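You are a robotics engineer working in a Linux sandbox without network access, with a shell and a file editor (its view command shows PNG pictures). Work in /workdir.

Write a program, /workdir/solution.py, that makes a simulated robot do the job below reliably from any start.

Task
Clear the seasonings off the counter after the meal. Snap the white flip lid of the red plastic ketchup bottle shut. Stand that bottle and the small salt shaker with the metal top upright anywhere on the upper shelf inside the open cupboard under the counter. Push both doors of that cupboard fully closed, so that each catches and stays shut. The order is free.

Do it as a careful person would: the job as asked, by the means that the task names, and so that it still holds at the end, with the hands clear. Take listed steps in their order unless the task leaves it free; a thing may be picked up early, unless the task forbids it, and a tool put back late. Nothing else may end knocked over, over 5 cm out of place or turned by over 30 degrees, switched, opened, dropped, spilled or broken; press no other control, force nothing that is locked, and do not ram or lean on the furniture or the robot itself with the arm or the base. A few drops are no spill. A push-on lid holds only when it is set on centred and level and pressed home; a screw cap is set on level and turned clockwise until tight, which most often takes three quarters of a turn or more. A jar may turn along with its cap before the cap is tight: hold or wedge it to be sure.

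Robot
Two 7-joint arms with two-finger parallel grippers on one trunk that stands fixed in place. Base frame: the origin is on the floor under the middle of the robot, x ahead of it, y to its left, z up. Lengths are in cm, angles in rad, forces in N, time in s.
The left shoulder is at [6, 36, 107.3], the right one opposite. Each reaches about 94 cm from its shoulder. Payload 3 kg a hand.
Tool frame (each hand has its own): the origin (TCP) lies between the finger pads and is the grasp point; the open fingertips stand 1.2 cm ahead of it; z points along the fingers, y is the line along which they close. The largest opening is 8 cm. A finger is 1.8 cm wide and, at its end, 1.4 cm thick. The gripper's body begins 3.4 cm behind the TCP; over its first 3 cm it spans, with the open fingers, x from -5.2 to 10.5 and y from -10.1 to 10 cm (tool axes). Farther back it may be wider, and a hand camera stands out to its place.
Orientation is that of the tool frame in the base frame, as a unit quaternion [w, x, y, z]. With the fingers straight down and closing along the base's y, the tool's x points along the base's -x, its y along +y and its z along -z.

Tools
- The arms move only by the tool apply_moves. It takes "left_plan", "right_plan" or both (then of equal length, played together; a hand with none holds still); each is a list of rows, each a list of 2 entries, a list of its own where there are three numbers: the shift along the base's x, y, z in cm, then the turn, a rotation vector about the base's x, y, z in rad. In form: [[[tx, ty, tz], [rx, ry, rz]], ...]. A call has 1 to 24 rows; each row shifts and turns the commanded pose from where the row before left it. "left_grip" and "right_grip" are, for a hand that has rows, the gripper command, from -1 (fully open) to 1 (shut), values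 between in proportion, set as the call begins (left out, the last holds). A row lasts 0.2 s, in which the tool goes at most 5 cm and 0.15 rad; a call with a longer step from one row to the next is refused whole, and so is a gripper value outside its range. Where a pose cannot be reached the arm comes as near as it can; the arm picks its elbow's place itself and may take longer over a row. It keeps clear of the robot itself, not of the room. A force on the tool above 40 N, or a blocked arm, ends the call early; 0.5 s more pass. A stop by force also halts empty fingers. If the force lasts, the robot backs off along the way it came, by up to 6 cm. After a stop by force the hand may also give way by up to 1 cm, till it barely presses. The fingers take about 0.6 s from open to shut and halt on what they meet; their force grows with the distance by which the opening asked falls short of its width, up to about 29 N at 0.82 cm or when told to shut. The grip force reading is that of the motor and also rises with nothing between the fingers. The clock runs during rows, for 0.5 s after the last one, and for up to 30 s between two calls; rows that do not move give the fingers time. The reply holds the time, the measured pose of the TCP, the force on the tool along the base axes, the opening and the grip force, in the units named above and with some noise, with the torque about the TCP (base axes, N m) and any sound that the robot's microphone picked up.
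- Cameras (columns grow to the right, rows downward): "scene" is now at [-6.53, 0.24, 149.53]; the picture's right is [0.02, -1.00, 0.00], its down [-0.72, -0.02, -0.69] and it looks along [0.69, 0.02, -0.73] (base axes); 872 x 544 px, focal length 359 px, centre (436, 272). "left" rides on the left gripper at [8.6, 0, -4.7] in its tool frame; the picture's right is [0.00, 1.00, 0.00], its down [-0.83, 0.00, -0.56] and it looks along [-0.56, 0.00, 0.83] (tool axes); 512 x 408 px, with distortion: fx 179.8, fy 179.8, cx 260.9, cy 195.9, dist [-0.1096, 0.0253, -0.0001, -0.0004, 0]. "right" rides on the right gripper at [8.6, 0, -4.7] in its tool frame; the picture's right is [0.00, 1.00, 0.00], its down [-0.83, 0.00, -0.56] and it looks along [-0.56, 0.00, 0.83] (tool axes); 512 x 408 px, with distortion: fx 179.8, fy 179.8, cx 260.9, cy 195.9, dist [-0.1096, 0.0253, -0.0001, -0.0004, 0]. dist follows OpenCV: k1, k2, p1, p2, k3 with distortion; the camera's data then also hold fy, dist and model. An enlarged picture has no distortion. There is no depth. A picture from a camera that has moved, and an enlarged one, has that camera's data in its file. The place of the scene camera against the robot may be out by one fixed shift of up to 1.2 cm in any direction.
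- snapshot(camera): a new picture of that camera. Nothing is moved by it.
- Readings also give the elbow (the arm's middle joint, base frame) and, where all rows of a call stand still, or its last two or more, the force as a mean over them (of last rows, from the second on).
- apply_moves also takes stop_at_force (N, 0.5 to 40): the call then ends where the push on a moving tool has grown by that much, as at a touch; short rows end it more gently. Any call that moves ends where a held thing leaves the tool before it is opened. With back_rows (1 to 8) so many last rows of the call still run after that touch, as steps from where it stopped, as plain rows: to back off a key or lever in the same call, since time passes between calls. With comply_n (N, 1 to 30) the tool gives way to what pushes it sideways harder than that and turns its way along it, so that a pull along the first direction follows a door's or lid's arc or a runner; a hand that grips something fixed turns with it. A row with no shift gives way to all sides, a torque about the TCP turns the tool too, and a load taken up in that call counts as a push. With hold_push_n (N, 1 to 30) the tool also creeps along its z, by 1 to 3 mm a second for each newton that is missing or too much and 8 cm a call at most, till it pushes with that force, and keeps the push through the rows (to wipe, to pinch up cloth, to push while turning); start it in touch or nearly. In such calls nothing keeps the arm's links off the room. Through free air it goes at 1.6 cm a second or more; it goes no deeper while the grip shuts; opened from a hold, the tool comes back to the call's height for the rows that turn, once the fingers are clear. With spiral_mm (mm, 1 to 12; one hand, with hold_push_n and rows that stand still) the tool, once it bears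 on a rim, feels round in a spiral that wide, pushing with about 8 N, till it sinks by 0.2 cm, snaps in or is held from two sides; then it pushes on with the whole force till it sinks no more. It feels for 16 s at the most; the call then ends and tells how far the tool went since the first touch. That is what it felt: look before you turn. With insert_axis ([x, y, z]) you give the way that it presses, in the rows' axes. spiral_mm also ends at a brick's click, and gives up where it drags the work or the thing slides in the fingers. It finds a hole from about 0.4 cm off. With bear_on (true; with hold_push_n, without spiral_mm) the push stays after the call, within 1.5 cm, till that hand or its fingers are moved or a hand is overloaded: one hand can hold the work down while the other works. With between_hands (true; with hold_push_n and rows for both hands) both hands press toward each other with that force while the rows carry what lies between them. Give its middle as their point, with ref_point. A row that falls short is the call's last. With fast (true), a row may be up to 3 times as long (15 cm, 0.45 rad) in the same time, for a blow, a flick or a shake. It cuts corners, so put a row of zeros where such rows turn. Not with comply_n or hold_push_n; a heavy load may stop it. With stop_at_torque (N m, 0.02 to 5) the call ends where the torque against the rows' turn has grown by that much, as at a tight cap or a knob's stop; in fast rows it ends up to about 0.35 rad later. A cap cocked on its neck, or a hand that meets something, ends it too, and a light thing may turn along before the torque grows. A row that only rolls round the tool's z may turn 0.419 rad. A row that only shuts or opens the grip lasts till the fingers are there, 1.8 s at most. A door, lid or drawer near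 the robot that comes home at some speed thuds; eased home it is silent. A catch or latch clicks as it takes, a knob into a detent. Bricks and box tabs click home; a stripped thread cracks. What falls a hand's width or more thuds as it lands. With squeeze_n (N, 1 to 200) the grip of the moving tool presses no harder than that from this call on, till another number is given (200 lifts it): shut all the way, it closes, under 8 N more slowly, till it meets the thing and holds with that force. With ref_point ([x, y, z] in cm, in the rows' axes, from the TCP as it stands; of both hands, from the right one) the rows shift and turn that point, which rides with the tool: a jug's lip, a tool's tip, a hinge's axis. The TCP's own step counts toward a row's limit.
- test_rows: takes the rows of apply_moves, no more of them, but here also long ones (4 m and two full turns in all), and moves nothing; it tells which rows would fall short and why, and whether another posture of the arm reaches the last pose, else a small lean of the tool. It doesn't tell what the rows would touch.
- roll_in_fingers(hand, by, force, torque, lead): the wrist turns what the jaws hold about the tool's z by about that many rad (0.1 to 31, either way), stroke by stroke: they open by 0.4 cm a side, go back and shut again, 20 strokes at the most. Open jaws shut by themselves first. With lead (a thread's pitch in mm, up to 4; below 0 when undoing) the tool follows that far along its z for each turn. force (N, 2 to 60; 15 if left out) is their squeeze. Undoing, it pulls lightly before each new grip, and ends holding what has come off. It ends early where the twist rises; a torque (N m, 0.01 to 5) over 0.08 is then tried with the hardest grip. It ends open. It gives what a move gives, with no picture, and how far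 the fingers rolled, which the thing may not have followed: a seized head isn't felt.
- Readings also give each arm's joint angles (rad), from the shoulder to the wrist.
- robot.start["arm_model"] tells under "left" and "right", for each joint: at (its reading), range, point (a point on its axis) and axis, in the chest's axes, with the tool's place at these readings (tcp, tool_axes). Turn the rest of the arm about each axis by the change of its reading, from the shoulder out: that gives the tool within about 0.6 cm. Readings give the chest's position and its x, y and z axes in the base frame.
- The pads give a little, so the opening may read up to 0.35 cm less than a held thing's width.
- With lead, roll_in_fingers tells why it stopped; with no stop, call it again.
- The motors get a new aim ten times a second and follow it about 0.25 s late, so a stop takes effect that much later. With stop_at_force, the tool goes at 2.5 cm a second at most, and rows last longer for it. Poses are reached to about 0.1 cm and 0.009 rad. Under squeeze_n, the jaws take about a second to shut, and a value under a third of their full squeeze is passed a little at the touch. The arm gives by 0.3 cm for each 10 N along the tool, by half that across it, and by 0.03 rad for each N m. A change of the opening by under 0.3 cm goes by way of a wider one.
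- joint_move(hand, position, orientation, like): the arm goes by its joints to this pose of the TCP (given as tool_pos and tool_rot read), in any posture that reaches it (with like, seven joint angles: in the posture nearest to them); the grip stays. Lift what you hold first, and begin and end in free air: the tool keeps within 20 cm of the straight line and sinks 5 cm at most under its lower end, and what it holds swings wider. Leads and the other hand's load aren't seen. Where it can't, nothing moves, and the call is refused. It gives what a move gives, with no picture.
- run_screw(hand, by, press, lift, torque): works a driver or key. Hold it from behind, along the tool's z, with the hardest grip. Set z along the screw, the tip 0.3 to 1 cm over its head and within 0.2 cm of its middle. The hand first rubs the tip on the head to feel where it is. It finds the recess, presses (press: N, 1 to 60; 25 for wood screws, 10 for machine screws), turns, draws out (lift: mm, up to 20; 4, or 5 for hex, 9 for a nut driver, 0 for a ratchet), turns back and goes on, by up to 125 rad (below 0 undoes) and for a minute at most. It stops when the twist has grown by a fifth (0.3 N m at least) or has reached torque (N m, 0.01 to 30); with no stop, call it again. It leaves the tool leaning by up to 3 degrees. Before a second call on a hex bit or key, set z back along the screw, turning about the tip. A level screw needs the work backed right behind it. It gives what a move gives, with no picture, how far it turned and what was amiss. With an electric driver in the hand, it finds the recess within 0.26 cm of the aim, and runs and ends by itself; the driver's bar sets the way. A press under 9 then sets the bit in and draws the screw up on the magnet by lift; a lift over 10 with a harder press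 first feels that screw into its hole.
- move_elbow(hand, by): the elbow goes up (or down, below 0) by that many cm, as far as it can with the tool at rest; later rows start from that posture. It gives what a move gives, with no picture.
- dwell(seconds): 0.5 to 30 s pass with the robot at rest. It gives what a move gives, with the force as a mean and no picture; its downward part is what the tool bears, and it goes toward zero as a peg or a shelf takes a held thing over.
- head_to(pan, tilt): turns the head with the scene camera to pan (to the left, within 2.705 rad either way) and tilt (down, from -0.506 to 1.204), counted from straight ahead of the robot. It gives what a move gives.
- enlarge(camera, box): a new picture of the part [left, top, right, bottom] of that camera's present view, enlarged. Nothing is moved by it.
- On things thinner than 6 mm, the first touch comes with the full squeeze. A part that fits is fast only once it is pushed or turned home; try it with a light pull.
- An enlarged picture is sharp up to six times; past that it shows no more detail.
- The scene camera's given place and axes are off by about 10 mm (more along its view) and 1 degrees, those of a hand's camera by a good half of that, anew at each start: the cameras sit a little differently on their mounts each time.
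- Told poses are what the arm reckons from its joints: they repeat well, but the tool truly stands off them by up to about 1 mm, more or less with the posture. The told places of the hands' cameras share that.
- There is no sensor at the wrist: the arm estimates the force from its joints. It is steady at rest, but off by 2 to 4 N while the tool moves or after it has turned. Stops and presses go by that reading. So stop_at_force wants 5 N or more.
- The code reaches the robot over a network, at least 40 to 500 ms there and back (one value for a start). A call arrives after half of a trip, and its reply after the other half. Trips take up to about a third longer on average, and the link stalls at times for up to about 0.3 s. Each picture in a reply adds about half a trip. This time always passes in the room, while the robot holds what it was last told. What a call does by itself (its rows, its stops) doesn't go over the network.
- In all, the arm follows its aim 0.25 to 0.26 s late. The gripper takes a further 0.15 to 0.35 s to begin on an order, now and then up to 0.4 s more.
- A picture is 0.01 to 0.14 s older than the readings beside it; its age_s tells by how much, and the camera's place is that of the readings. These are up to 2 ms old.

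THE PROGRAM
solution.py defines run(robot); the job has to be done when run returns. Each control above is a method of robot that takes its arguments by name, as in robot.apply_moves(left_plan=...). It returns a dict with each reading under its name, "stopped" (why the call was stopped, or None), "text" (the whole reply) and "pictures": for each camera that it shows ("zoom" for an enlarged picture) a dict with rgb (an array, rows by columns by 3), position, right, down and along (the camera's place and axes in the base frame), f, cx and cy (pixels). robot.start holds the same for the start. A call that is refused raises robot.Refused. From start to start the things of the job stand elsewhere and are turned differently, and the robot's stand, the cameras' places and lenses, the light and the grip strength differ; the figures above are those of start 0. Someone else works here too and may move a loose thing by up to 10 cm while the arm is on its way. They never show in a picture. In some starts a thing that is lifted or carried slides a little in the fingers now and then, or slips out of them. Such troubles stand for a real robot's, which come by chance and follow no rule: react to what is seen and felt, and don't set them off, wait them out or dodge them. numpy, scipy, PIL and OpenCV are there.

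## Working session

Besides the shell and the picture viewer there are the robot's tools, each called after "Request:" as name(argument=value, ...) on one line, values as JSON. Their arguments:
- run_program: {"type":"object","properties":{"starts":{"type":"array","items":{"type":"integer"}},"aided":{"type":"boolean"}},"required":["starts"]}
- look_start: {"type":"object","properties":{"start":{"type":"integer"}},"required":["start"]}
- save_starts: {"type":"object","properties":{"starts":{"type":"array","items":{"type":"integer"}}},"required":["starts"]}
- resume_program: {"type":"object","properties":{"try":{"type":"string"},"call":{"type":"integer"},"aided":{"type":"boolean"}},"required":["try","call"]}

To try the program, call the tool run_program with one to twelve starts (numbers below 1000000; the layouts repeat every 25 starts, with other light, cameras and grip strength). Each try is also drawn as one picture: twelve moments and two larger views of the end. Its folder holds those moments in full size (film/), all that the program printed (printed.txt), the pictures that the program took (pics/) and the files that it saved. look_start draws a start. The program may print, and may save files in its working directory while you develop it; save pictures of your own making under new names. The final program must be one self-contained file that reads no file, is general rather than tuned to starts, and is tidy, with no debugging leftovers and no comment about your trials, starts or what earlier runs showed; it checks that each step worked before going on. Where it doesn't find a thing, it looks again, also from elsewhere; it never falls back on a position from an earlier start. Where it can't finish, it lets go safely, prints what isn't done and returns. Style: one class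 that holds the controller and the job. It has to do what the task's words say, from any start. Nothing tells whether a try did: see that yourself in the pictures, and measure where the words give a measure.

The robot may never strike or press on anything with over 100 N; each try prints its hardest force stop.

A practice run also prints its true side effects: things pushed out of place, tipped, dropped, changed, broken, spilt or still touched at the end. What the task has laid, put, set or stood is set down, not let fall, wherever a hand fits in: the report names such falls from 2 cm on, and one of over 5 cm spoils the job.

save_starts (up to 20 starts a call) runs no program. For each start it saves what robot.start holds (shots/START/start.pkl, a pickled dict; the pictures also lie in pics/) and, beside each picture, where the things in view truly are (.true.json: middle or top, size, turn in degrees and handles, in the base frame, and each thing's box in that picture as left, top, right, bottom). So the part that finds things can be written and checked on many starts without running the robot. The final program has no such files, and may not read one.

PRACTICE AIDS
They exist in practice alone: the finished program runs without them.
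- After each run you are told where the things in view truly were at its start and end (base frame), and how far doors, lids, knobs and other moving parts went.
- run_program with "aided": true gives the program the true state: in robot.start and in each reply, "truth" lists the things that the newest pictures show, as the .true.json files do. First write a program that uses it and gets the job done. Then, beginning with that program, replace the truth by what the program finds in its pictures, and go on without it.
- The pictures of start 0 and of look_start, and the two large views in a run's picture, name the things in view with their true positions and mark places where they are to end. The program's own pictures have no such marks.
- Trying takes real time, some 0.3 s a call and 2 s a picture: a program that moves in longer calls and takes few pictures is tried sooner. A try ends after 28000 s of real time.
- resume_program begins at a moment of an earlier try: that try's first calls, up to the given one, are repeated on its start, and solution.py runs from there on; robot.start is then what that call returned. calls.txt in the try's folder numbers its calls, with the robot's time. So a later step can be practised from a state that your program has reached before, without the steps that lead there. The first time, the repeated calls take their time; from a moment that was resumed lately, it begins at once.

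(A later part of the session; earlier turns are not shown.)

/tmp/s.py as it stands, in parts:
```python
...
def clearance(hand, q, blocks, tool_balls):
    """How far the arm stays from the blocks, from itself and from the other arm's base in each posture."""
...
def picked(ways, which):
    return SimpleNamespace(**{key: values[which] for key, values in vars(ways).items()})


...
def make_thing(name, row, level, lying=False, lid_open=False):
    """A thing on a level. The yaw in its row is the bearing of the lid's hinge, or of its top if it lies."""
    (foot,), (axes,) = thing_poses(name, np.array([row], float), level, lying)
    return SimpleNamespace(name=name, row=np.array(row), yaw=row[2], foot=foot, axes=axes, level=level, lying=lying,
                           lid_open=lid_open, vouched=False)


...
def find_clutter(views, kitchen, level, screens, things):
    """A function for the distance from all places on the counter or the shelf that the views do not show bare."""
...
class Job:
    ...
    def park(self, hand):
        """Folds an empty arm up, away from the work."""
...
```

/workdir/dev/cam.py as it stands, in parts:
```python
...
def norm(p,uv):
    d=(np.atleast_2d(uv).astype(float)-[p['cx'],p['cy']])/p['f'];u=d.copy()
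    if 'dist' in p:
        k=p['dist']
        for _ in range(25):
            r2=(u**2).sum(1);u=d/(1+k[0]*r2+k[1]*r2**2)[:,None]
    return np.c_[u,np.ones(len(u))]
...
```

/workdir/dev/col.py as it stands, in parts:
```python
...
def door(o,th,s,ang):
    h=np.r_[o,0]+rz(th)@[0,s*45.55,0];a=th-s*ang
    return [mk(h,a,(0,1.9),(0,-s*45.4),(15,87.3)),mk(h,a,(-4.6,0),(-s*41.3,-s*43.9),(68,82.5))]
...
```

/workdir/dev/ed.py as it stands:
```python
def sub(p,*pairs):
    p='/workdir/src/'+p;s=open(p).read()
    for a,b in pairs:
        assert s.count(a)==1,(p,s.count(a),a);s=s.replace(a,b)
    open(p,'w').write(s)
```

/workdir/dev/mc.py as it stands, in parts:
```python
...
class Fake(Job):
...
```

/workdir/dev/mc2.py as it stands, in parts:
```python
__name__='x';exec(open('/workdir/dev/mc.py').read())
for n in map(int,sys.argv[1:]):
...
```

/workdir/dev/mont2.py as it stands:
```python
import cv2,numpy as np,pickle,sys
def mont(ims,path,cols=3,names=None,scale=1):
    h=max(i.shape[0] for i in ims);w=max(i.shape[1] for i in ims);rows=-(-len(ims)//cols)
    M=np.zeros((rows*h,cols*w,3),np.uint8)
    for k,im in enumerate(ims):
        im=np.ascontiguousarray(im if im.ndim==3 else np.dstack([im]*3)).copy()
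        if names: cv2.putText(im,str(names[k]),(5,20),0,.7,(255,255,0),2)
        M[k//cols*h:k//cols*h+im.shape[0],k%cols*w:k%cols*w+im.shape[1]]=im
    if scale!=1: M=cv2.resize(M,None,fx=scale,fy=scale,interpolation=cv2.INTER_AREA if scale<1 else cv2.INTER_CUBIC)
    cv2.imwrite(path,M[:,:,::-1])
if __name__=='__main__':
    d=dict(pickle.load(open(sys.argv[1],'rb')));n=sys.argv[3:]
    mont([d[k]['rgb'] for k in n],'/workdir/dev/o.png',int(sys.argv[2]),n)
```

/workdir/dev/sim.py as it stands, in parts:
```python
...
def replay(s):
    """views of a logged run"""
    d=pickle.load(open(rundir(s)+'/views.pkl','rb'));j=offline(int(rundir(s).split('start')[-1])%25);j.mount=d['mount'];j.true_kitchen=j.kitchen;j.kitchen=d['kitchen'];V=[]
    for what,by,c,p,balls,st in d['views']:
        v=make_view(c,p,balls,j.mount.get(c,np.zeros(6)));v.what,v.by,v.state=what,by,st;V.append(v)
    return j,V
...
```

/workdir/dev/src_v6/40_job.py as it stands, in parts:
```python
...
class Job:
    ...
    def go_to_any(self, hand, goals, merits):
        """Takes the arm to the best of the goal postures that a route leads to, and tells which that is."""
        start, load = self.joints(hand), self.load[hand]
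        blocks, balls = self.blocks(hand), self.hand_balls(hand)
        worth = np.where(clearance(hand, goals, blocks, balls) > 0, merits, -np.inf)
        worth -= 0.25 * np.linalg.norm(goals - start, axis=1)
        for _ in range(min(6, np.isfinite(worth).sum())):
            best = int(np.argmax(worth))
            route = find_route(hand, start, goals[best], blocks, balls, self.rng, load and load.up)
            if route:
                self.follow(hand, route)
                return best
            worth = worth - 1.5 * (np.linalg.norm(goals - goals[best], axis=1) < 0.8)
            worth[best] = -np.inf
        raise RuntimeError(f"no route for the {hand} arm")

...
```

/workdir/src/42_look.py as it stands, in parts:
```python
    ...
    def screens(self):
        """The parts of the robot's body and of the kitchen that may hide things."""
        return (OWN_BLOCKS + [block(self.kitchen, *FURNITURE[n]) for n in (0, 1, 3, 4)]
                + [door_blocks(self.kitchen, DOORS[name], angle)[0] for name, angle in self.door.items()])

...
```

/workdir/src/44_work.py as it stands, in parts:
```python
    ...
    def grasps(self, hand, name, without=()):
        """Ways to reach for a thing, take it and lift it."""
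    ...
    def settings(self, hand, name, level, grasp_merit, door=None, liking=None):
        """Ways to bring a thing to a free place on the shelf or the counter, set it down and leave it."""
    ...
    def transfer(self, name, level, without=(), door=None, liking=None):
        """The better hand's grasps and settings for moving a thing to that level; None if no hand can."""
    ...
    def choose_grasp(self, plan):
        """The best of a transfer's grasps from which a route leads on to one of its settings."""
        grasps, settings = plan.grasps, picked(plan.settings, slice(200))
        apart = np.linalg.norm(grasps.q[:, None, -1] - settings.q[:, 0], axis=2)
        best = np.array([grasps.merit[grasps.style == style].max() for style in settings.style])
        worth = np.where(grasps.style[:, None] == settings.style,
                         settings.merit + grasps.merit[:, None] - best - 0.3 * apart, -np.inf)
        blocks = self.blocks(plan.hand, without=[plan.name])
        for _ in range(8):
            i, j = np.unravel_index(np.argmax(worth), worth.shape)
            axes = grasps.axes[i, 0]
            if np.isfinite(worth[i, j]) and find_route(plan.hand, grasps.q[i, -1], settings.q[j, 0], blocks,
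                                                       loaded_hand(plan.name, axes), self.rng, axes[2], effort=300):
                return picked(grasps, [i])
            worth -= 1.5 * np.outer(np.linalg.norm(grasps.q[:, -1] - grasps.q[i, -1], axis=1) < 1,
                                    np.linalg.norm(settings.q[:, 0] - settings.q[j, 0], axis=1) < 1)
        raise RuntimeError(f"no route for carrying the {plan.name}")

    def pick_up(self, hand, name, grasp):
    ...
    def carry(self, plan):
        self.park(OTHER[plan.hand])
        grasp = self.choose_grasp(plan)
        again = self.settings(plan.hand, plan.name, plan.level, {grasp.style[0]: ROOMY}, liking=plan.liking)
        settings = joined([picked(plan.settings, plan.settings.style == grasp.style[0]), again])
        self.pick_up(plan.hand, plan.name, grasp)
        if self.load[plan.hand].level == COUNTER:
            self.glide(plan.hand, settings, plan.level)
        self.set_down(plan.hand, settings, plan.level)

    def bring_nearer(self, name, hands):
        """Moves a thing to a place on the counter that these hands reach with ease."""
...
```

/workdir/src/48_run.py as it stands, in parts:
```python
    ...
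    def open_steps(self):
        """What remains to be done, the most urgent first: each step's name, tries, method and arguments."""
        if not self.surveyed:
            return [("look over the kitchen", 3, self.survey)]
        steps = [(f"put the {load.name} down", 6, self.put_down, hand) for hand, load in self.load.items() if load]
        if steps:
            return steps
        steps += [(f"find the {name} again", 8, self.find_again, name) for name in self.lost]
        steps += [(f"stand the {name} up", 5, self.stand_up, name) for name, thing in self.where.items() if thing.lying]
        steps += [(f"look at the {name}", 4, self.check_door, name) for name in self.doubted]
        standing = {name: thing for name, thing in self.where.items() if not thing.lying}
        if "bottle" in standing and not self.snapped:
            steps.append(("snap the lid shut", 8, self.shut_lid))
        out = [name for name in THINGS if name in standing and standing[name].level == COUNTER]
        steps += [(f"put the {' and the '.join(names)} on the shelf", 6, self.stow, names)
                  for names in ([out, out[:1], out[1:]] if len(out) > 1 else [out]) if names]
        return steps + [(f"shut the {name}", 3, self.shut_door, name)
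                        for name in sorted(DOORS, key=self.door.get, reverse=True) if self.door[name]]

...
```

```bash
cd /workdir && cat dev/sim.py; cat dev/mc.py; grep -l "no route" runs/0[23]*/log.txt runs/04*/log.txt | xargs grep -c "no route"; grep -v PIC runs/043_start342/log.txt | grep -n -A12 "== put the bottle on" | head -60 | cut -c1-160
```

```text
"""offline harness"""
import sys,glob,pickle,time,re
sys.path.insert(0,'/workdir/dev')
exec(''.join(open(f).read() for f in sorted(glob.glob('/workdir/src/*.py'))))
from truth import kframe,things
from mont2 import mont
np.set_printoptions(precision=2,suppress=True,linewidth=200)
def true_world(j,T):
    o,th=kframe(T);j.kitchen=np.array([o[0],o[1],th]);j.door={'left door':np.radians(T['left cupboard door']['now']),'right door':np.radians(T['right cupboard door']['now'])}
    B=T['tomato ketchup bottle'];S=T['salt shaker']
    j.where={'bottle':make_thing('bottle',[*B['centre'][:2],np.radians(B['yaw']+90)],COUNTER,lid_open=True),'shaker':make_thing('shaker',[*S['centre'][:2],0],COUNTER)}
    things_=[(17,-36.8,3.8,61.4),(16.5,5.7,7,58.8),(17.6,28.5,10,56)]
    j.clutter=dict(enumerate([block(j.kitchen,(x-r*.6,x+r*.6),(y-r*.6,y+r*.6),(52,t-r*.4),r*.4) for x,y,r,t in things_]+[block(j.kitchen,*b) for b in (((2,23),(36,66),(91,92.5)),((24,48),(35,80),(91,95)),((24,60),(-23,-15),(91,94)),((25,52),(-120,-24),(91,95)))]))
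def offline(i):
    s=pickle.load(open(f'/workdir/shots/{i}/start.pkl','rb'));j=Job(SimpleNamespace(start=s));true_world(j,things(i));return j
def rundir(s): return sorted(glob.glob(f'/workdir/runs/{s}' if '_' in str(s) else f'/workdir/runs/*_start{s}'))[-1]
def replay(s):
    """views of a logged run"""
    d=pickle.load(open(rundir(s)+'/views.pkl','rb'));j=offline(int(rundir(s).split('start')[-1])%25);j.mount=d['mount'];j.true_kitchen=j.kitchen;j.kitchen=d['kitchen'];V=[]
    for what,by,c,p,balls,st in d['views']:
        v=make_view(c,p,balls,j.mount.get(c,np.zeros(6)));v.what,v.by,v.state=what,by,st;V.append(v)
    return j,V
def draw(v,thing,k=1,colour=(0,255,0),im=None):
    im=cv2.resize(v.rgb,None,fx=k,fy=k,interpolation=cv2.INTER_CUBIC) if im is None else im
    for sh in SHAPES[thing.name]:
        P,T,O,S=outline(v,sh,thing.foot[None],thing.axes[None])
        for u in (project(v,P[S])+.5)*k-.5: cv2.circle(im,tuple(np.round(np.clip(u,-99,9999)*8).astype(int)),10,colour,-1,cv2.LINE_AA,3)
    return im
"""planners on random layouts, with a kinematic stand-in"""
exec(open('/workdir/dev/sim.py').read())
class Refused(Exception): pass
BASE=[offline(i) for i in range(25)]
STARTS=[{k:v for k,v in j.now.items() if k!='pictures'} for j in BASE];KS=[j.kitchen.copy() for j in BASE];del BASE
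class Fake(Job):
    def put(s,hand,q):
        p,a=tool_poses(hand,q);s.now[hand+'_joint angles']=list(q);s.now[hand+'_tool_pos']=list(p[0]);s.now[hand+'_tool_rot']=list(np.roll(Rotation.from_matrix(a[0]).as_quat(),1))
    def grip(s,hand,o): s.now[hand+'_finger_gap']=o
    def take_hold(s,hand,name): s.now[hand+'_finger_gap']=3.8
    def swing_arm(s,hand,q,splits=2): s.put(hand,q)
    def lead(s,hand,poses,pace=1.5,**o):
        s.parked.discard(hand);pos,axes=s.pose(hand);q=s.joints(hand)[None];f=o.get('stop_at_force');touch=(f==15 or f==12 and pace==.2)
        if touch: poses=[(poses[-1][0]+(1.4*UP if f==15 else -2*heading(s.kitchen[2])),poses[-1][1])]
        for p,a in poses:
            tw=Rotation.from_matrix(a@axes.T).as_rotvec();n=int(max(np.linalg.norm(p-pos)/3,np.linalg.norm(tw)/.1))+1
            for t in np.linspace(0,1,n+1)[1:]:
                q,ok=converge(hand,q,(pos+t*(p-pos))[None],(Rotation.from_rotvec(tw*t).as_matrix()@axes)[None])
            pos,axes=p,a
        s.put(hand,q[0]);s.clicked|=touch;return touch
    def lower(s,hand,level):
        h=s.held_thing(hand).level;floor=COUNTER if h>80 else SHELF;pos,axes=s.pose(hand);s.lead(hand,[(pos+(max(level,floor)-h)*UP,axes)]);return level<floor
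    def take(s,c): return None
    def confirm(s,hand,name): pass
    def looks_shifted(s,hand): return False
    def check_door(s,name): s.doubted.remove(name)
    def find_again(s,name):
        for hand in HANDS: s.retreat(hand)
        s.where[name]=s.lost.pop(name)
    def bring_nearer(s,name,hands): s.notes.append('near-'+name[0]);Job.bring_nearer(s,name,hands)
    def carry(s,plan): s.notes.append('%s%s%.1f'%(plan.name[0],plan.hand[0],plan.merit));Job.carry(s,plan)
    def swing_door(s,name,goal):
        if goal>s.door[name]: s.notes.append('open%.0f'%np.degrees(goal))
        Job.swing_door(s,name,goal)
    def attempt(s,what,method,*a):
        try: method(*a)
        except (RuntimeError,ValueError) as e: s.notes.append('!!'+what[:9]+':'+str(e)[:60])
def layout(n):
    r=np.random.default_rng(n+5000)
    while True:
        i=r.integers(25);k=KS[i].copy();k[:2]+=rot_z(k[2])[:2,:2]@(5*r.integers(-1,2,2)*(n<100))
        o=within(k,[0,0,0])
        if not -87<o[0]<-46: continue
        arc=np.array([placed(door_frame(k,side,a),[[0,-side*DOOR_WIDTH,72],[-4.6,-side*43,72],[0,-side*38,72]]) for side,top in((1,.35),(-1,1.571)) for a in np.linspace(0,top,30)])
        if distance_to(OWN_BLOCKS,arc.astype(np.float32),np.zeros(3)).min()>0.5 and distance_to([block(k,*FURNITURE[0])],np.float32([[[16.9,49,90],[16.9,-49,90]]]),np.zeros(2))[0]>2: break
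    j=Fake(SimpleNamespace(start=dict(STARTS[i]),Refused=Refused));j.notes=[];j.kitchen=k;j.door={'left door':np.radians(20),'right door':np.pi/2};j.surveyed=True
    things_=[(17,-36.8,3.8,61.4),(16.5,5.7,7,58.8),(17.6,28.5,10,56)]
    j.clutter=dict(enumerate([block(j.kitchen,(x-r_*.6,x+r_*.6),(y-r_*.6,y+r_*.6),(52,max(t,62)-r_*.4),r_*.4+1.5) for x,y,r_,t in things_]+[block(j.kitchen,*b) for b in (((2,23),(36,66),(91,95)),((24,48),(35,80),(91,95)),((24,60),(-23,-15),(91,95)),((25,52),(-120,-24),(91,95)))]))
    for name in THINGS:
        while True:
            f=placed(k,[r.uniform(-.7,34),r.uniform(-31,31),COUNTER])
            if j.free_space(f[None],name)[0]>THINGS[name].radius+1 and min(np.linalg.norm((f-SHOULDER[h])[:2]) for h in HANDS)<92 and all(np.linalg.norm(f-t.foot)>9.5 for t in j.where.values()): break
        j.where[name]=make_thing(name,[*f[:2],r.uniform(-np.pi,np.pi)],COUNTER,lid_open=name=='bottle')
    j.about=f"{n} R{o[:2].round()} {np.degrees(k[2]):.0f} "+' '.join(f"{m[0]}{within(k,t.foot)[:2].round()}" for m,t in j.where.items())
    return j
if __name__=='__main__':
    import io,contextlib
    for n in (range(int(sys.argv[1]),int(sys.argv[2])) if len(sys.argv)==3 else map(int,sys.argv[2:])):
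        j=layout(n);t=time.time();b=io.StringIO()
        with contextlib.redirect_stdout(b): j.run()
        notes=Counter(j.notes)
        print(j.about,' '.join(k+(f'x{v}' if v>1 else '') for k,v in notes.items()),'|',b.getvalue().strip().replace('The job is done.','OK'),'%.0fs'%(time.time()-t),flush=True)
runs/022_start209/log.txt:1
runs/043_start342/log.txt:4
runs/043_start351/log.txt:4
95:== put the bottle on the shelf 48
96-TROUBLE RuntimeError('no route for carrying the bottle')
97:== put the bottle on the shelf 58
98-TROUBLE RuntimeError('no route for carrying the bottle')
99:== put the bottle on the shelf 68
100-TROUBLE RuntimeError('no route for carrying the bottle')
101:== put the bottle on the shelf 80
102-TROUBLE RuntimeError('no route for carrying the bottle')
103:== put the bottle on the shelf 90
104- 204.6 joint l p[66.67, 8.71, 70.58] gap 7.99 F[-0.6, 3.9, 1.4]   | b[47.8, 50.6, 101.2] tilt 0 s[67.2, 23.3, 56.7] tilt 0 [-0.0, 45.8, 90.0]
105- 206.4 joint l p[54.64, 4.26, 98.0] gap 7.99 F[3.0, 1.2, 1.6]   | b[47.8, 50.6, 101.2] tilt 0 s[67.2, 23.3, 56.7] tilt 0 [-0.0, 45.8, 90.0]
106- 208.5 joint l p[42.56, 44.73, 110.4] gap 7.99 F[1.9, 1.3, 0.7]   | b[47.8, 50.6, 101.2] tilt 0 s[67.2, 23.3, 56.7] tilt 0 [-0.0, 45.8, 90.0]
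107-   CHECK bottle ly0 z91 fit 0.43 ev 21 d [-0.08 -0.03  0.13]
108-   FIND bottle ly0 n1 fit 0.43 ev 22 at [47.86 50.54  2.96]
109- 211.0 apply l p[47.98, 50.47, 110.14] gap 7.99 F[3.2, 1.7, 0.1]   | b[47.8, 50.6, 101.2] tilt 0 s[67.2, 23.3, 56.7] tilt 0 [-0.0, 45.8, 90.0]
110- 212.9 apply l p[47.94, 50.5, 110.12] gap 3.92 F[3.7, 2.3, 1.8]   | b[47.9, 50.6, 101.2] tilt 0 s[67.2, 23.3, 56.7] tilt 0 [0.0, 45.8, 90.0]
111- 214.1 apply l p[47.83, 50.62, 111.93] gap 3.92 F[2.0, 2.5, -0.3]   | b[47.8, 50.7, 103.0] tilt 0 s[67.2, 23.3, 56.7] tilt 0 [0.0, 45.8, 90.0]
112-   LIKE bottle 0.90
113- 216.1 apply l p[50.4, 39.31, 111.92] gap 3.92 F[3.8, 2.3, -3.0]   | b[50.4, 39.3, 103.0] tilt 0 s[67.2, 23.3, 56.7] tilt 0 [0.0, 45.8, 90.0]
114-   LIKE bottle 0.72
115- 218.2 apply l p[52.78, 27.99, 111.91] gap 3.92 F[1.5, 1.4, -2.4]   | b[52.8, 28.0, 103.0] tilt 0 s[67.2, 23.3, 56.7] tilt 0 [0.0, 45.8, 90.0]
```

```bash
cd /workdir && cat > dev/r1.py <<'EOF'
exec(open('/workdir/dev/sim.py').read())
src=open('/workdir/dev/mc.py').read();exec(src[src.index('class Fake'):src.index('def layout')])
class Refused(Exception): pass
def state(run,before,door,where):
    j0,V=replay(run)
    v=[v for v in V if v.what.startswith(before)][-1]
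    j=Fake(SimpleNamespace(start=dict(v.state),Refused=Refused));j.notes=[];j.kitchen=j0.kitchen;j.mount=j0.mount;j.surveyed=j.snapped=True
    j.door={'left door':np.radians(20),'right door':np.radians(91)}
    S=[v for v in V if v.what.startswith('look over')]
    j.where=dict(j0.where)
    j.clutter={COUNTER:find_clutter(S[:-3],j.kitchen,COUNTER,[],j.where.values()),SHELF:find_clutter(S[-3:],j.kitchen,SHELF,j.screens(),[])}
    j.door['left door']=np.radians(door);j.where['bottle'].lid_open=False;j.where.update(where)
    return j
if __name__=='__main__':
    j=state('043_start342','put the bottle and',45.8,{'shaker':make_thing('shaker',[67.2,23.3,0],SHELF)})
    _fr=find_route
    def find_route(hand,start,goal,blocks,balls,rng,up=None,margin=3.5,effort=700):
        t=time.time();r=_fr(hand,start,goal,blocks,balls,rng,up,margin,effort)
        if effort==300: print('  ',hand,start,goal,clearance(hand,np.array([start,goal]),blocks,balls),bool(r),'%.1f'%(time.time()-t))
        return r
    for k in range(4):
        plan=j.transfer('bottle',SHELF);print(plan.hand,plan.merit,len(plan.grasps.q),len(plan.settings.q))
        j.park(OTHER[plan.hand])
        try: j.choose_grasp(plan)
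        except RuntimeError as e: print(e)
EOF
export OMP_NUM_THREADS=1 OPENBLAS_NUM_THREADS=1; time python3 dev/r1.py
```

```text
left 1.3553977604452903 2271 419
   left [ 0.54 -0.84 -1.23  2.66  1.22  0.88  0.84] [ 0.8   1.12 -0.21  1.65 -1.81  1.35 -0.31] [1.8  2.96] False 1.1
   left [ 1.19  0.63 -2.06  2.75  2.05  2.05  0.85] [ 0.78  1.16 -0.16  1.61 -1.96  1.41 -0.29] [1.8  3.99] False 0.9
   left [-0.58  0.21  0.74  2.07 -1.11  2.16 -0.69] [ 0.96  1.1  -0.37  1.69 -1.71  1.11 -0.31] [1.8  2.56] True 0.1
left 2.301565366932636 2271 471
   left [ 0.46 -0.39 -1.22  2.49  1.22  1.42 -2.3 ] [ 1.31  1.39 -0.83  1.62 -1.37  0.78 -3.43] [1.8  4.15] False 1.0
   left [ 0.9   0.75 -1.89  2.57  1.87  2.3  -2.3 ] [ 1.31  1.39 -0.83  1.62 -1.37  0.78 -3.43] [1.8  4.15] False 1.0
   left [ 1.4   1.42 -1.63  2.2  -0.17  1.36  1.61] [ 1.31  1.39 -0.83  1.62 -1.37  0.78 -3.43] [1.8  4.15] False 0.9
   left [ 0.82 -1.3  -1.44  2.5   0.38  0.92 -1.75] [ 1.31  1.39 -0.83  1.62 -1.37  0.78 -3.43] [1.8  4.15] False 1.0
   left [ 0.54 -0.97 -1.15  2.72  1.25  0.61 -2.3 ] [ 1.31  1.39 -0.83  1.62 -1.37  0.78 -3.43] [1.8  4.15] False 0.9
   left [ 1.27 -0.15 -2.05  2.21  1.07  1.85 -2.34] [ 1.3   1.29 -0.76  1.7  -1.37  0.81 -3.46] [1.8  4.51] False 0.9
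   left [ 0.3   0.51 -1.23  1.98  1.2   2.46 -2.59] [ 1.3   1.29 -0.76  1.7  -1.37  0.81 -3.46] [1.8  4.51] True 1.1
left 2.895457996582453 2271 526
   left [ 0.46 -0.39 -1.22  2.49  1.22  1.42 -2.3 ] [ 1.16  1.22 -0.59  1.67 -1.45  1.03 -3.47] [1.8  3.91] False 1.0
   left [ 0.9   0.75 -1.89  2.57  1.87  2.3  -2.3 ] [ 1.16  1.22 -0.59  1.67 -1.45  1.03 -3.47] [1.8  3.91] False 0.9
   left [ 0.82 -1.3  -1.44  2.5   0.38  0.92 -1.75] [ 1.16  1.22 -0.59  1.67 -1.45  1.03 -3.47] [1.8  3.91] False 1.0
   left [ 1.4   1.42 -1.63  2.2  -0.17  1.36  1.61] [ 1.16  1.22 -0.59  1.67 -1.45  1.03 -3.47] [1.8  3.91] False 0.9
   left [ 0.54 -0.97 -1.15  2.72  1.25  0.61 -2.3 ] [ 1.16  1.22 -0.59  1.67 -1.45  1.03 -3.47] [1.8  3.91] False 1.0
   left [-2.01 -0.62  1.08  2.65  1.86  2.06 -2.3 ] [ 1.03  1.15 -0.44  1.67 -1.58  1.15 -3.47] [1.8  3.91] False 1.0
   left [-1.74 -1.42  1.51  2.2  -0.17  1.36  1.61] [ 1.03  1.15 -0.44  1.67 -1.58  1.15 -3.47] [1.8  3.91] False 0.8
   left [ 1.27 -0.15 -2.05  2.21  1.07  1.85 -2.34] [ 1.41  1.39 -0.9   1.74 -1.22  0.68 -3.48] [1.8  3.29] False 0.8
no route for carrying the bottle
left 1.613370254780816 2271 516
   left [ 0.46 -0.39 -1.22  2.49  1.22  1.42 -2.3 ] [ 1.26  1.34 -0.78  1.67 -1.33  0.85 -3.46] [1.8  3.25] False 0.9
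   left [ 0.9   0.75 -1.89  2.57  1.87  2.3  -2.3 ] [ 1.26  1.34 -0.78  1.67 -1.33  0.85 -3.46] [1.8  3.25] False 1.1
   left [ 0.54 -0.84 -1.23  2.66  1.22  0.88  0.84] [ 0.83  1.12 -0.21  1.66 -1.78  1.36 -0.31] [1.8  3.49] True 0.7
real	0m26.252s
user	0m25.365s
sys	0m0.267s
```

```bash
cd /workdir && cat > /tmp/e.py <<'EOF'
exec(open('/workdir/dev/ed.py').read())
sub('44_work.py',
('''        """The best of a transfer's grasps from which a route leads on to one of its settings."""
        grasps, settings = plan.grasps, picked(plan.settings, slice(200))
''','''        """The best of a transfer's grasps from which a route leads on to one of its settings; None if none does."""
        grasps, settings = plan.grasps, picked(plan.settings, slice(600))
'''),
('''        for _ in range(8):
            i, j = np.unravel_index''','''        for _ in range(10):
            i, j = np.unravel_index'''),
('''            worth -= 1.5 * np.outer(np.linalg.norm(grasps.q[:, -1] - grasps.q[i, -1], axis=1) < 1,
                                    np.linalg.norm(settings.q[:, 0] - settings.q[j, 0], axis=1) < 1)
        raise RuntimeError(f"no route for carrying the {plan.name}")
''','''            worth -= 0.3 * apart + 1.5 * np.outer(np.linalg.norm(grasps.q[:, -1] - grasps.q[i, -1], axis=1) < 1,
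                                                  np.linalg.norm(settings.q[:, 0] - settings.q[j, 0], axis=1) < 1)
        return None
'''),
('''        self.park(OTHER[plan.hand])
        grasp = self.choose_grasp(plan)
''','''        """Makes a transfer; a thing with no route to the shelf from where it stands goes to a better place first."""
        self.park(OTHER[plan.hand])
        grasp = self.choose_grasp(plan)
        if not grasp and plan.level == COUNTER:
            raise RuntimeError(f"no route for carrying the {plan.name}")
        if not grasp:
            self.bring_nearer(plan.name, [plan.hand])
            return
'''))
sub('48_run.py',('on the shelf", 6,','on the shelf", 8,'))
EOF
python3 /tmp/e.py; cat >> dev/r1.py <<'EOF'
    j=state('043_start351','snap the lid',49.9,{})
    for k in range(4):
        plan=j.transfer('bottle',SHELF);print(plan.hand,plan.merit,len(plan.grasps.q),len(plan.settings.q))
        j.park(OTHER[plan.hand]);j.choose_grasp(plan)
EOF
export OMP_NUM_THREADS=1 OPENBLAS_NUM_THREADS=1; time python3 dev/r1.py
```

```text
left 1.3553977604452903 2271 419
   left [ 0.54 -0.84 -1.23  2.66  1.22  0.88  0.84] [ 0.8   1.12 -0.21  1.65 -1.81  1.35 -0.31] [1.8  2.96] False 1.1
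   left [-1.7  -1.13  1.4   2.19 -0.05  1.37  1.62] [-1.87 -1.54  2.14  1.28 -0.04  0.99  1.96] [1.8  3.97] True 0.1
left 2.1203012343338536 2271 478
   left [ 0.84 -0.03 -1.66  2.3   1.19  1.84 -2.36] [ 1.39  1.36 -0.86  1.76 -1.23  0.72 -3.48] [1.8  3.38] False 0.9
   left [ 1.85  1.07 -2.08  2.67 -2.43  0.18 -2.94] [ 1.39  1.36 -0.86  1.76 -1.23  0.72 -3.48] [1.8  3.38] True 0.2
left 2.992492281579866 2271 463
   left [ 0.46 -0.39 -1.22  2.49  1.22  1.42 -2.3 ] [ 1.17  1.22 -0.59  1.67 -1.45  1.03 -3.47] [1.8  4.18] False 1.1
   left [ 0.9   0.75 -1.89  2.57  1.87  2.3  -2.3 ] [ 1.17  1.22 -0.59  1.67 -1.45  1.03 -3.47] [1.8  4.18] False 1.1
   left [ 1.85  1.07 -2.08  2.67 -2.43  0.18 -2.94] [ 1.21  1.21 -0.65  1.72 -1.41  0.93 -3.48] [1.8  4.21] True 0.6
left 2.0346101977306614 2271 464
   left [ 0.46 -0.39 -1.22  2.49  1.22  1.42 -2.3 ] [ 1.23  1.33 -0.74  1.6  -1.46  0.86 -3.43] [1.8  3.66] False 1.1
   left [-1.7  -1.13  1.4   2.19 -0.05  1.37  1.62] [-1.88 -1.53  2.16  1.26 -0.09  0.96  1.96] [1.8  4.21] True 0.2
left 3.1366425920755034 2326 385
   left [ 0.4   0.35 -0.63  2.02  2.14  1.42 -2.33] [ 1.02  1.19 -0.31  1.6  -1.71  1.34 -3.45] [1.8 4.1] False 1.1
   left [ 1.86 -1.03 -1.69  1.94  1.19  0.6  -2.32] [ 1.02  1.19 -0.31  1.6  -1.71  1.34 -3.45] [1.8 4.1] False 1.1
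   left [-1.28  1.03  1.45  1.94  1.19  0.6  -2.32] [ 1.02  1.19 -0.31  1.6  -1.71  1.34 -3.45] [1.8 4.1] False 1.1
   left [ 0.82  0.92 -0.76  1.19 -0.85  1.7  -1.24] [ 0.88  1.26 -0.22  1.29 -1.39  1.37 -0.62] [1.8  2.23] True 0.1
left 3.109130550001706 2326 376
   left [ 1.93 -1.24 -1.67  1.74  0.43  0.88 -1.76] [ 1.32  1.27 -0.68  1.68 -1.37  0.95 -3.48] [1.8  4.06] False 1.1
   left [ 1.31  0.51 -1.3   2.02 -2.44  0.52 -3.25] [ 1.32  1.27 -0.68  1.68 -1.37  0.95 -3.48] [1.8  4.06] True 0.1
left 3.3677374663423105 2326 462
   left [ 1.86 -1.14 -1.65  1.91  0.81  0.61 -2.04] [ 1.37  1.35 -0.74  1.66 -1.3   0.96 -3.48] [1.8  3.75] False 1.0
   left [ 0.24  0.3  -0.44  2.01  2.05  1.31 -2.33] [ 1.37  1.35 -0.74  1.66 -1.3   0.96 -3.48] [1.8  3.75] False 1.0
   left [ 1.31  0.51 -1.3   2.02 -2.44  0.52 -3.25] [ 1.22  1.22 -0.57  1.64 -1.52  1.02 -3.45] [1.8  4.05] True 0.1
left 3.3668899308391147 2326 434
   left [ 1.86 -1.14 -1.65  1.91  0.81  0.61 -2.04] [ 1.31  1.33 -0.7   1.63 -1.36  0.98 -3.47] [1.8  3.58] False 0.9
   left [ 0.24  0.3  -0.44  2.01  2.05  1.31 -2.33] [ 1.31  1.33 -0.7   1.63 -1.36  0.98 -3.47] [1.8  3.58] False 1.1
   left [ 1.31  0.51 -1.3   2.02 -2.44  0.52 -3.25] [ 1.42  1.36 -0.82  1.7  -1.26  0.82 -3.48] [1.8 3.8] True 0.1
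real	0m31.057s
user	0m29.185s
sys	0m1.055s
```

```bash
cd /workdir && cat > /tmp/e.py <<'EOF'
exec(open('/workdir/dev/ed.py').read())
sub('40_job.py',
('''        worth = np.where(clearance(hand, goals, blocks, balls) > 0, merits, -np.inf)
        worth -= 0.25 * np.linalg.norm(goals - start, axis=1)
        for _ in range(min(6, np.isfinite(worth).sum())):
            best = int(np.argmax(worth))
''','''        worth = np.where(clearance(hand, goals, blocks, balls) > 0, merits, -np.inf)
        for _ in range(min(8, np.isfinite(worth).sum())):
            worth -= 0.25 * np.linalg.norm(goals - start, axis=1)
            best = int(np.argmax(worth))
'''),
('''            worth = worth - 1.5 * (np''','''            worth -= 1.5 * (np'''))
EOF
python3 /tmp/e.py; cat > dev/mc2.py <<'EOF'
"""planners on the logged kitchens with other seeds"""
exec(open('/workdir/dev/r1.py').read().split("if __name__")[0])
import io,contextlib,os
runs={}
for d in sorted(glob.glob('/workdir/runs/0[34]*_start*')):
    if os.path.exists(d+'/views.pkl') and os.path.getsize(d+'/views.pkl')>2e7 and not d.split('/')[-1].startswith(('031','040','041')): runs.setdefault(int(d.split('start')[-1])%25,[]).append(d.split('/')[-1])
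_fr=find_route;fails=[0]
def find_route(*a,**k):
    r=_fr(*a,**k);fails[0]+=r is None;return r
for seed in range(int(sys.argv[1]),int(sys.argv[2])):
    for n in sorted(runs):
        run=runs[n][-1-seed%len(runs[n])]
        j=state(run,'look over',20,{});j.snapped=False;j.where['bottle'].lid_open=True;j.rng=np.random.default_rng(seed+1)
        t=time.time();b=io.StringIO();fails[0]=0
        with contextlib.redirect_stdout(b): j.run()
        notes=Counter(j.notes)
        print(seed,n,' '.join(k+(f'x{v}' if v>1 else '') for k,v in notes.items()),'|',b.getvalue().strip().replace('The job is done.','OK'),f'rf{fails[0]} %.0fs'%(time.time()-t),flush=True)
EOF
export OMP_NUM_THREADS=1 OPENBLAS_NUM_THREADS=1; python3 dev/mc2.py 0 4 > /tmp/mc2.txt 2>&1; cat /tmp/mc2.txt
```

```text
Still running in the background as job /tmp/bash_jobs.1000/82ee8c70328e (pid 14472).
```

```bash
cat /tmp/mc2.txt
```

```text
0 0 sl2.9 br3.4 | OK rf0 28s
0 1 open46 bl-0.8 sl2.4 | OK rf2 32s
0 2 sr3.9 br3.9 | OK rf4 35s
0 3 bl3.7 sl3.4 | OK rf1 24s
0 4 open46 sl3.1 bl2.2 | OK rf1 30s
0 5 sr3.6 br4.0 | OK rf3 40s
0 6 sl3.0 bl3.4 | OK rf0 28s
0 8 sr3.4 br3.9 | OK rf1 28s
0 9 sl4.0 bl4.0 | OK rf0 21s
0 10 sl3.7 bl4.0 | OK rf0 34s
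0 11 open46 sl1.6 bl1.4 | OK rf0 30s
0 12 sl3.8 bl4.0 | OK rf1 27s
0 13 sl3.1 bl3.4 | OK rf0 22s
0 14 open46 sl3.2 bl2.7 | OK rf0 35s
0 15 open54 near-b bl3.9 sr3.6 br4.0 | OK rf1 48s
0 16 sl4.0 bl4.0 | OK rf0 20s
0 17 open46 sl3.4 bl2.2 | OK rf1 32s
0 18 sl3.7 bl4.0 | OK rf0 23s
0 19 open54 near-s sl3.3 sr1.1 br3.4 | OK rf0 45s
0 20 sr3.8 br3.7 | OK rf0 28s
0 21 sl4.0 bl4.0 | OK rf3 37s
0 22 sl4.0 bl4.0 | OK rf1 24s
0 24 sr3.1 br3.5 | OK rf0 23s
1 0 sl2.8 br3.4 | OK rf2 28s
1 1 open50 sl1.7 bl2.7 | OK rf1 31s
1 2 sr3.9 br3.7 | OK rf6 36s
1 3 bl3.6 sl3.7 | OK rf0 20s
1 4 open46 sl2.4 bl2.5 | OK rf0 28s
1 5 sr3.6 br4.0 | OK rf2 36s
1 6 sl3.0 br3.4 | OK rf2 32s
1 8 sr3.4 br3.7 | OK rf1 27s
1 9 sl4.0 bl4.0 | OK rf0 20s
1 10 sl3.7 bl4.0 | OK rf0 33s
1 11 open54 sl1.1 bl0.9 | OK rf0 31s
1 12 sl4.0 bl4.0 | OK rf2 27s
1 13 sl3.1 bl3.4 | OK rf0 20s
1 14 open46 sl3.3 bl1.5 | OK rf0 29s
1 15 open54 sr3.5 bl0.7 | OK rf0 30s
1 16 sl4.0 bl4.0 | OK rf0 22s
1 17 open46 sl3.7 bl1.5 | OK rf0 32s
1 18 sl3.9 bl4.0 | OK rf0 25s
1 19 open54 near-s sl3.3 sr1.8 br3.6 | OK rf0 49s
1 20 sr3.8 br3.5 | OK rf1 27s
1 21 sl4.0 bl4.0 | OK rf0 34s
1 22 sl4.0 bl4.0 | OK rf1 21s
1 24 sr3.1 br3.5 | OK rf0 23s
2 0 sl2.8 br3.4 | OK rf0 28s
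2 1 open46 sl1.2 bl2.3 | OK rf1 30s
2 2 sr3.9 br4.0 | OK rf7 39s
2 3 bl3.4 sl3.6 | OK rf5 28s
2 4 open46 sl2.9 bl1.3 | OK rf1 28s
2 5 sr3.9 br4.0 | OK rf0 39s
2 6 sl3.0 br3.4 | OK rf0 28s
2 8 sr3.4 br4.0 | OK rf1 26s
2 9 sl4.0 bl4.0 | OK rf0 22s
2 10 sl3.4 bl4.0 | OK rf0 36s
2 11 open46 sl2.5 bl1.1 | OK rf0 30s
2 12 sl3.9 bl4.0 | OK rf0 22s
2 13 sl3.0 bl3.3 | OK rf0 21s
2 14 open50 sl2.5 bl1.1 | OK rf0 33s
```

```bash
tail -n +61 /tmp/mc2.txt
```

```text
2 15 open54 sr3.5 bl-0.2 | OK rf0 32s
2 16 sl4.0 bl4.0 | OK rf0 21s
2 17 open46 sl2.9 bl1.5 | OK rf0 31s
2 18 sl3.7 bl4.0 | OK rf0 23s
2 19 near-s sl3.0 open46 sr1.0 br3.5 | OK rf0 53s
2 20 sr3.8 br3.6 | OK rf0 27s
2 21 sl4.0 bl4.0 | OK rf0 34s
2 22 sl3.9 bl4.0 | OK rf1 24s
2 24 sr3.1 br3.5 | OK rf0 24s
3 0 sl2.6 br3.4 | OK rf0 28s
3 1 open46 sl1.1 bl2.9 | OK rf2 31s
3 2 sr3.9 br3.7 | OK rf2 34s
3 3 bl3.6 sl3.4 | OK rf4 25s
3 4 open46 sl2.6 bl2.1 | OK rf0 24s
3 5 sr3.6 br4.0 | OK rf4 32s
3 6 sl3.0 br3.4 | OK rf0 23s
3 8 sr3.4 br3.9 | OK rf0 21s
3 9 sl3.9 bl4.0 | OK rf0 20s
3 10 sl3.7 bl4.0 | OK rf0 28s
3 11 open54 sl1.3 bl1.0 | OK rf0 25s
```

```bash
tail -n 15 /tmp/mc2.txt; cat /tmp/bash_jobs.1000/82ee8c70328e/rc 2>/dev/null; cd /workdir; ls; ls src; wc -l src/*.py; cat src/*.py | awk 'length>120'
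```

```text
2 21 sl4.0 bl4.0 | OK rf0 34s
2 22 sl3.9 bl4.0 | OK rf1 24s
2 24 sr3.1 br3.5 | OK rf0 24s
3 0 sl2.6 br3.4 | OK rf0 28s
3 1 open46 sl1.1 bl2.9 | OK rf2 31s
3 2 sr3.9 br3.7 | OK rf2 34s
3 3 bl3.6 sl3.4 | OK rf4 25s
3 4 open46 sl2.6 bl2.1 | OK rf0 24s
3 5 sr3.6 br4.0 | OK rf4 32s
3 6 sl3.0 br3.4 | OK rf0 23s
3 8 sr3.4 br3.9 | OK rf0 21s
3 9 sl3.9 bl4.0 | OK rf0 20s
3 10 sl3.7 bl4.0 | OK rf0 28s
3 11 open54 sl1.3 bl1.0 | OK rf0 25s
3 12 sl4.0 bl4.0 | OK rf5 24s
__pycache__
dev
pics
runs
shots
solution.py
src
start0
00_head.py
10_arm.py
20_kitchen.py
30_vision.py
34_things.py
36_clutter.py
40_job.py
42_look.py
44_work.py
48_run.py
    20 src/00_head.py
   402 src/10_arm.py
   143 src/20_kitchen.py
   290 src/30_vision.py
   195 src/34_things.py
    45 src/36_clutter.py
   164 src/40_job.py
   161 src/42_look.py
   437 src/44_work.py
   133 src/48_run.py
  1990 total
```

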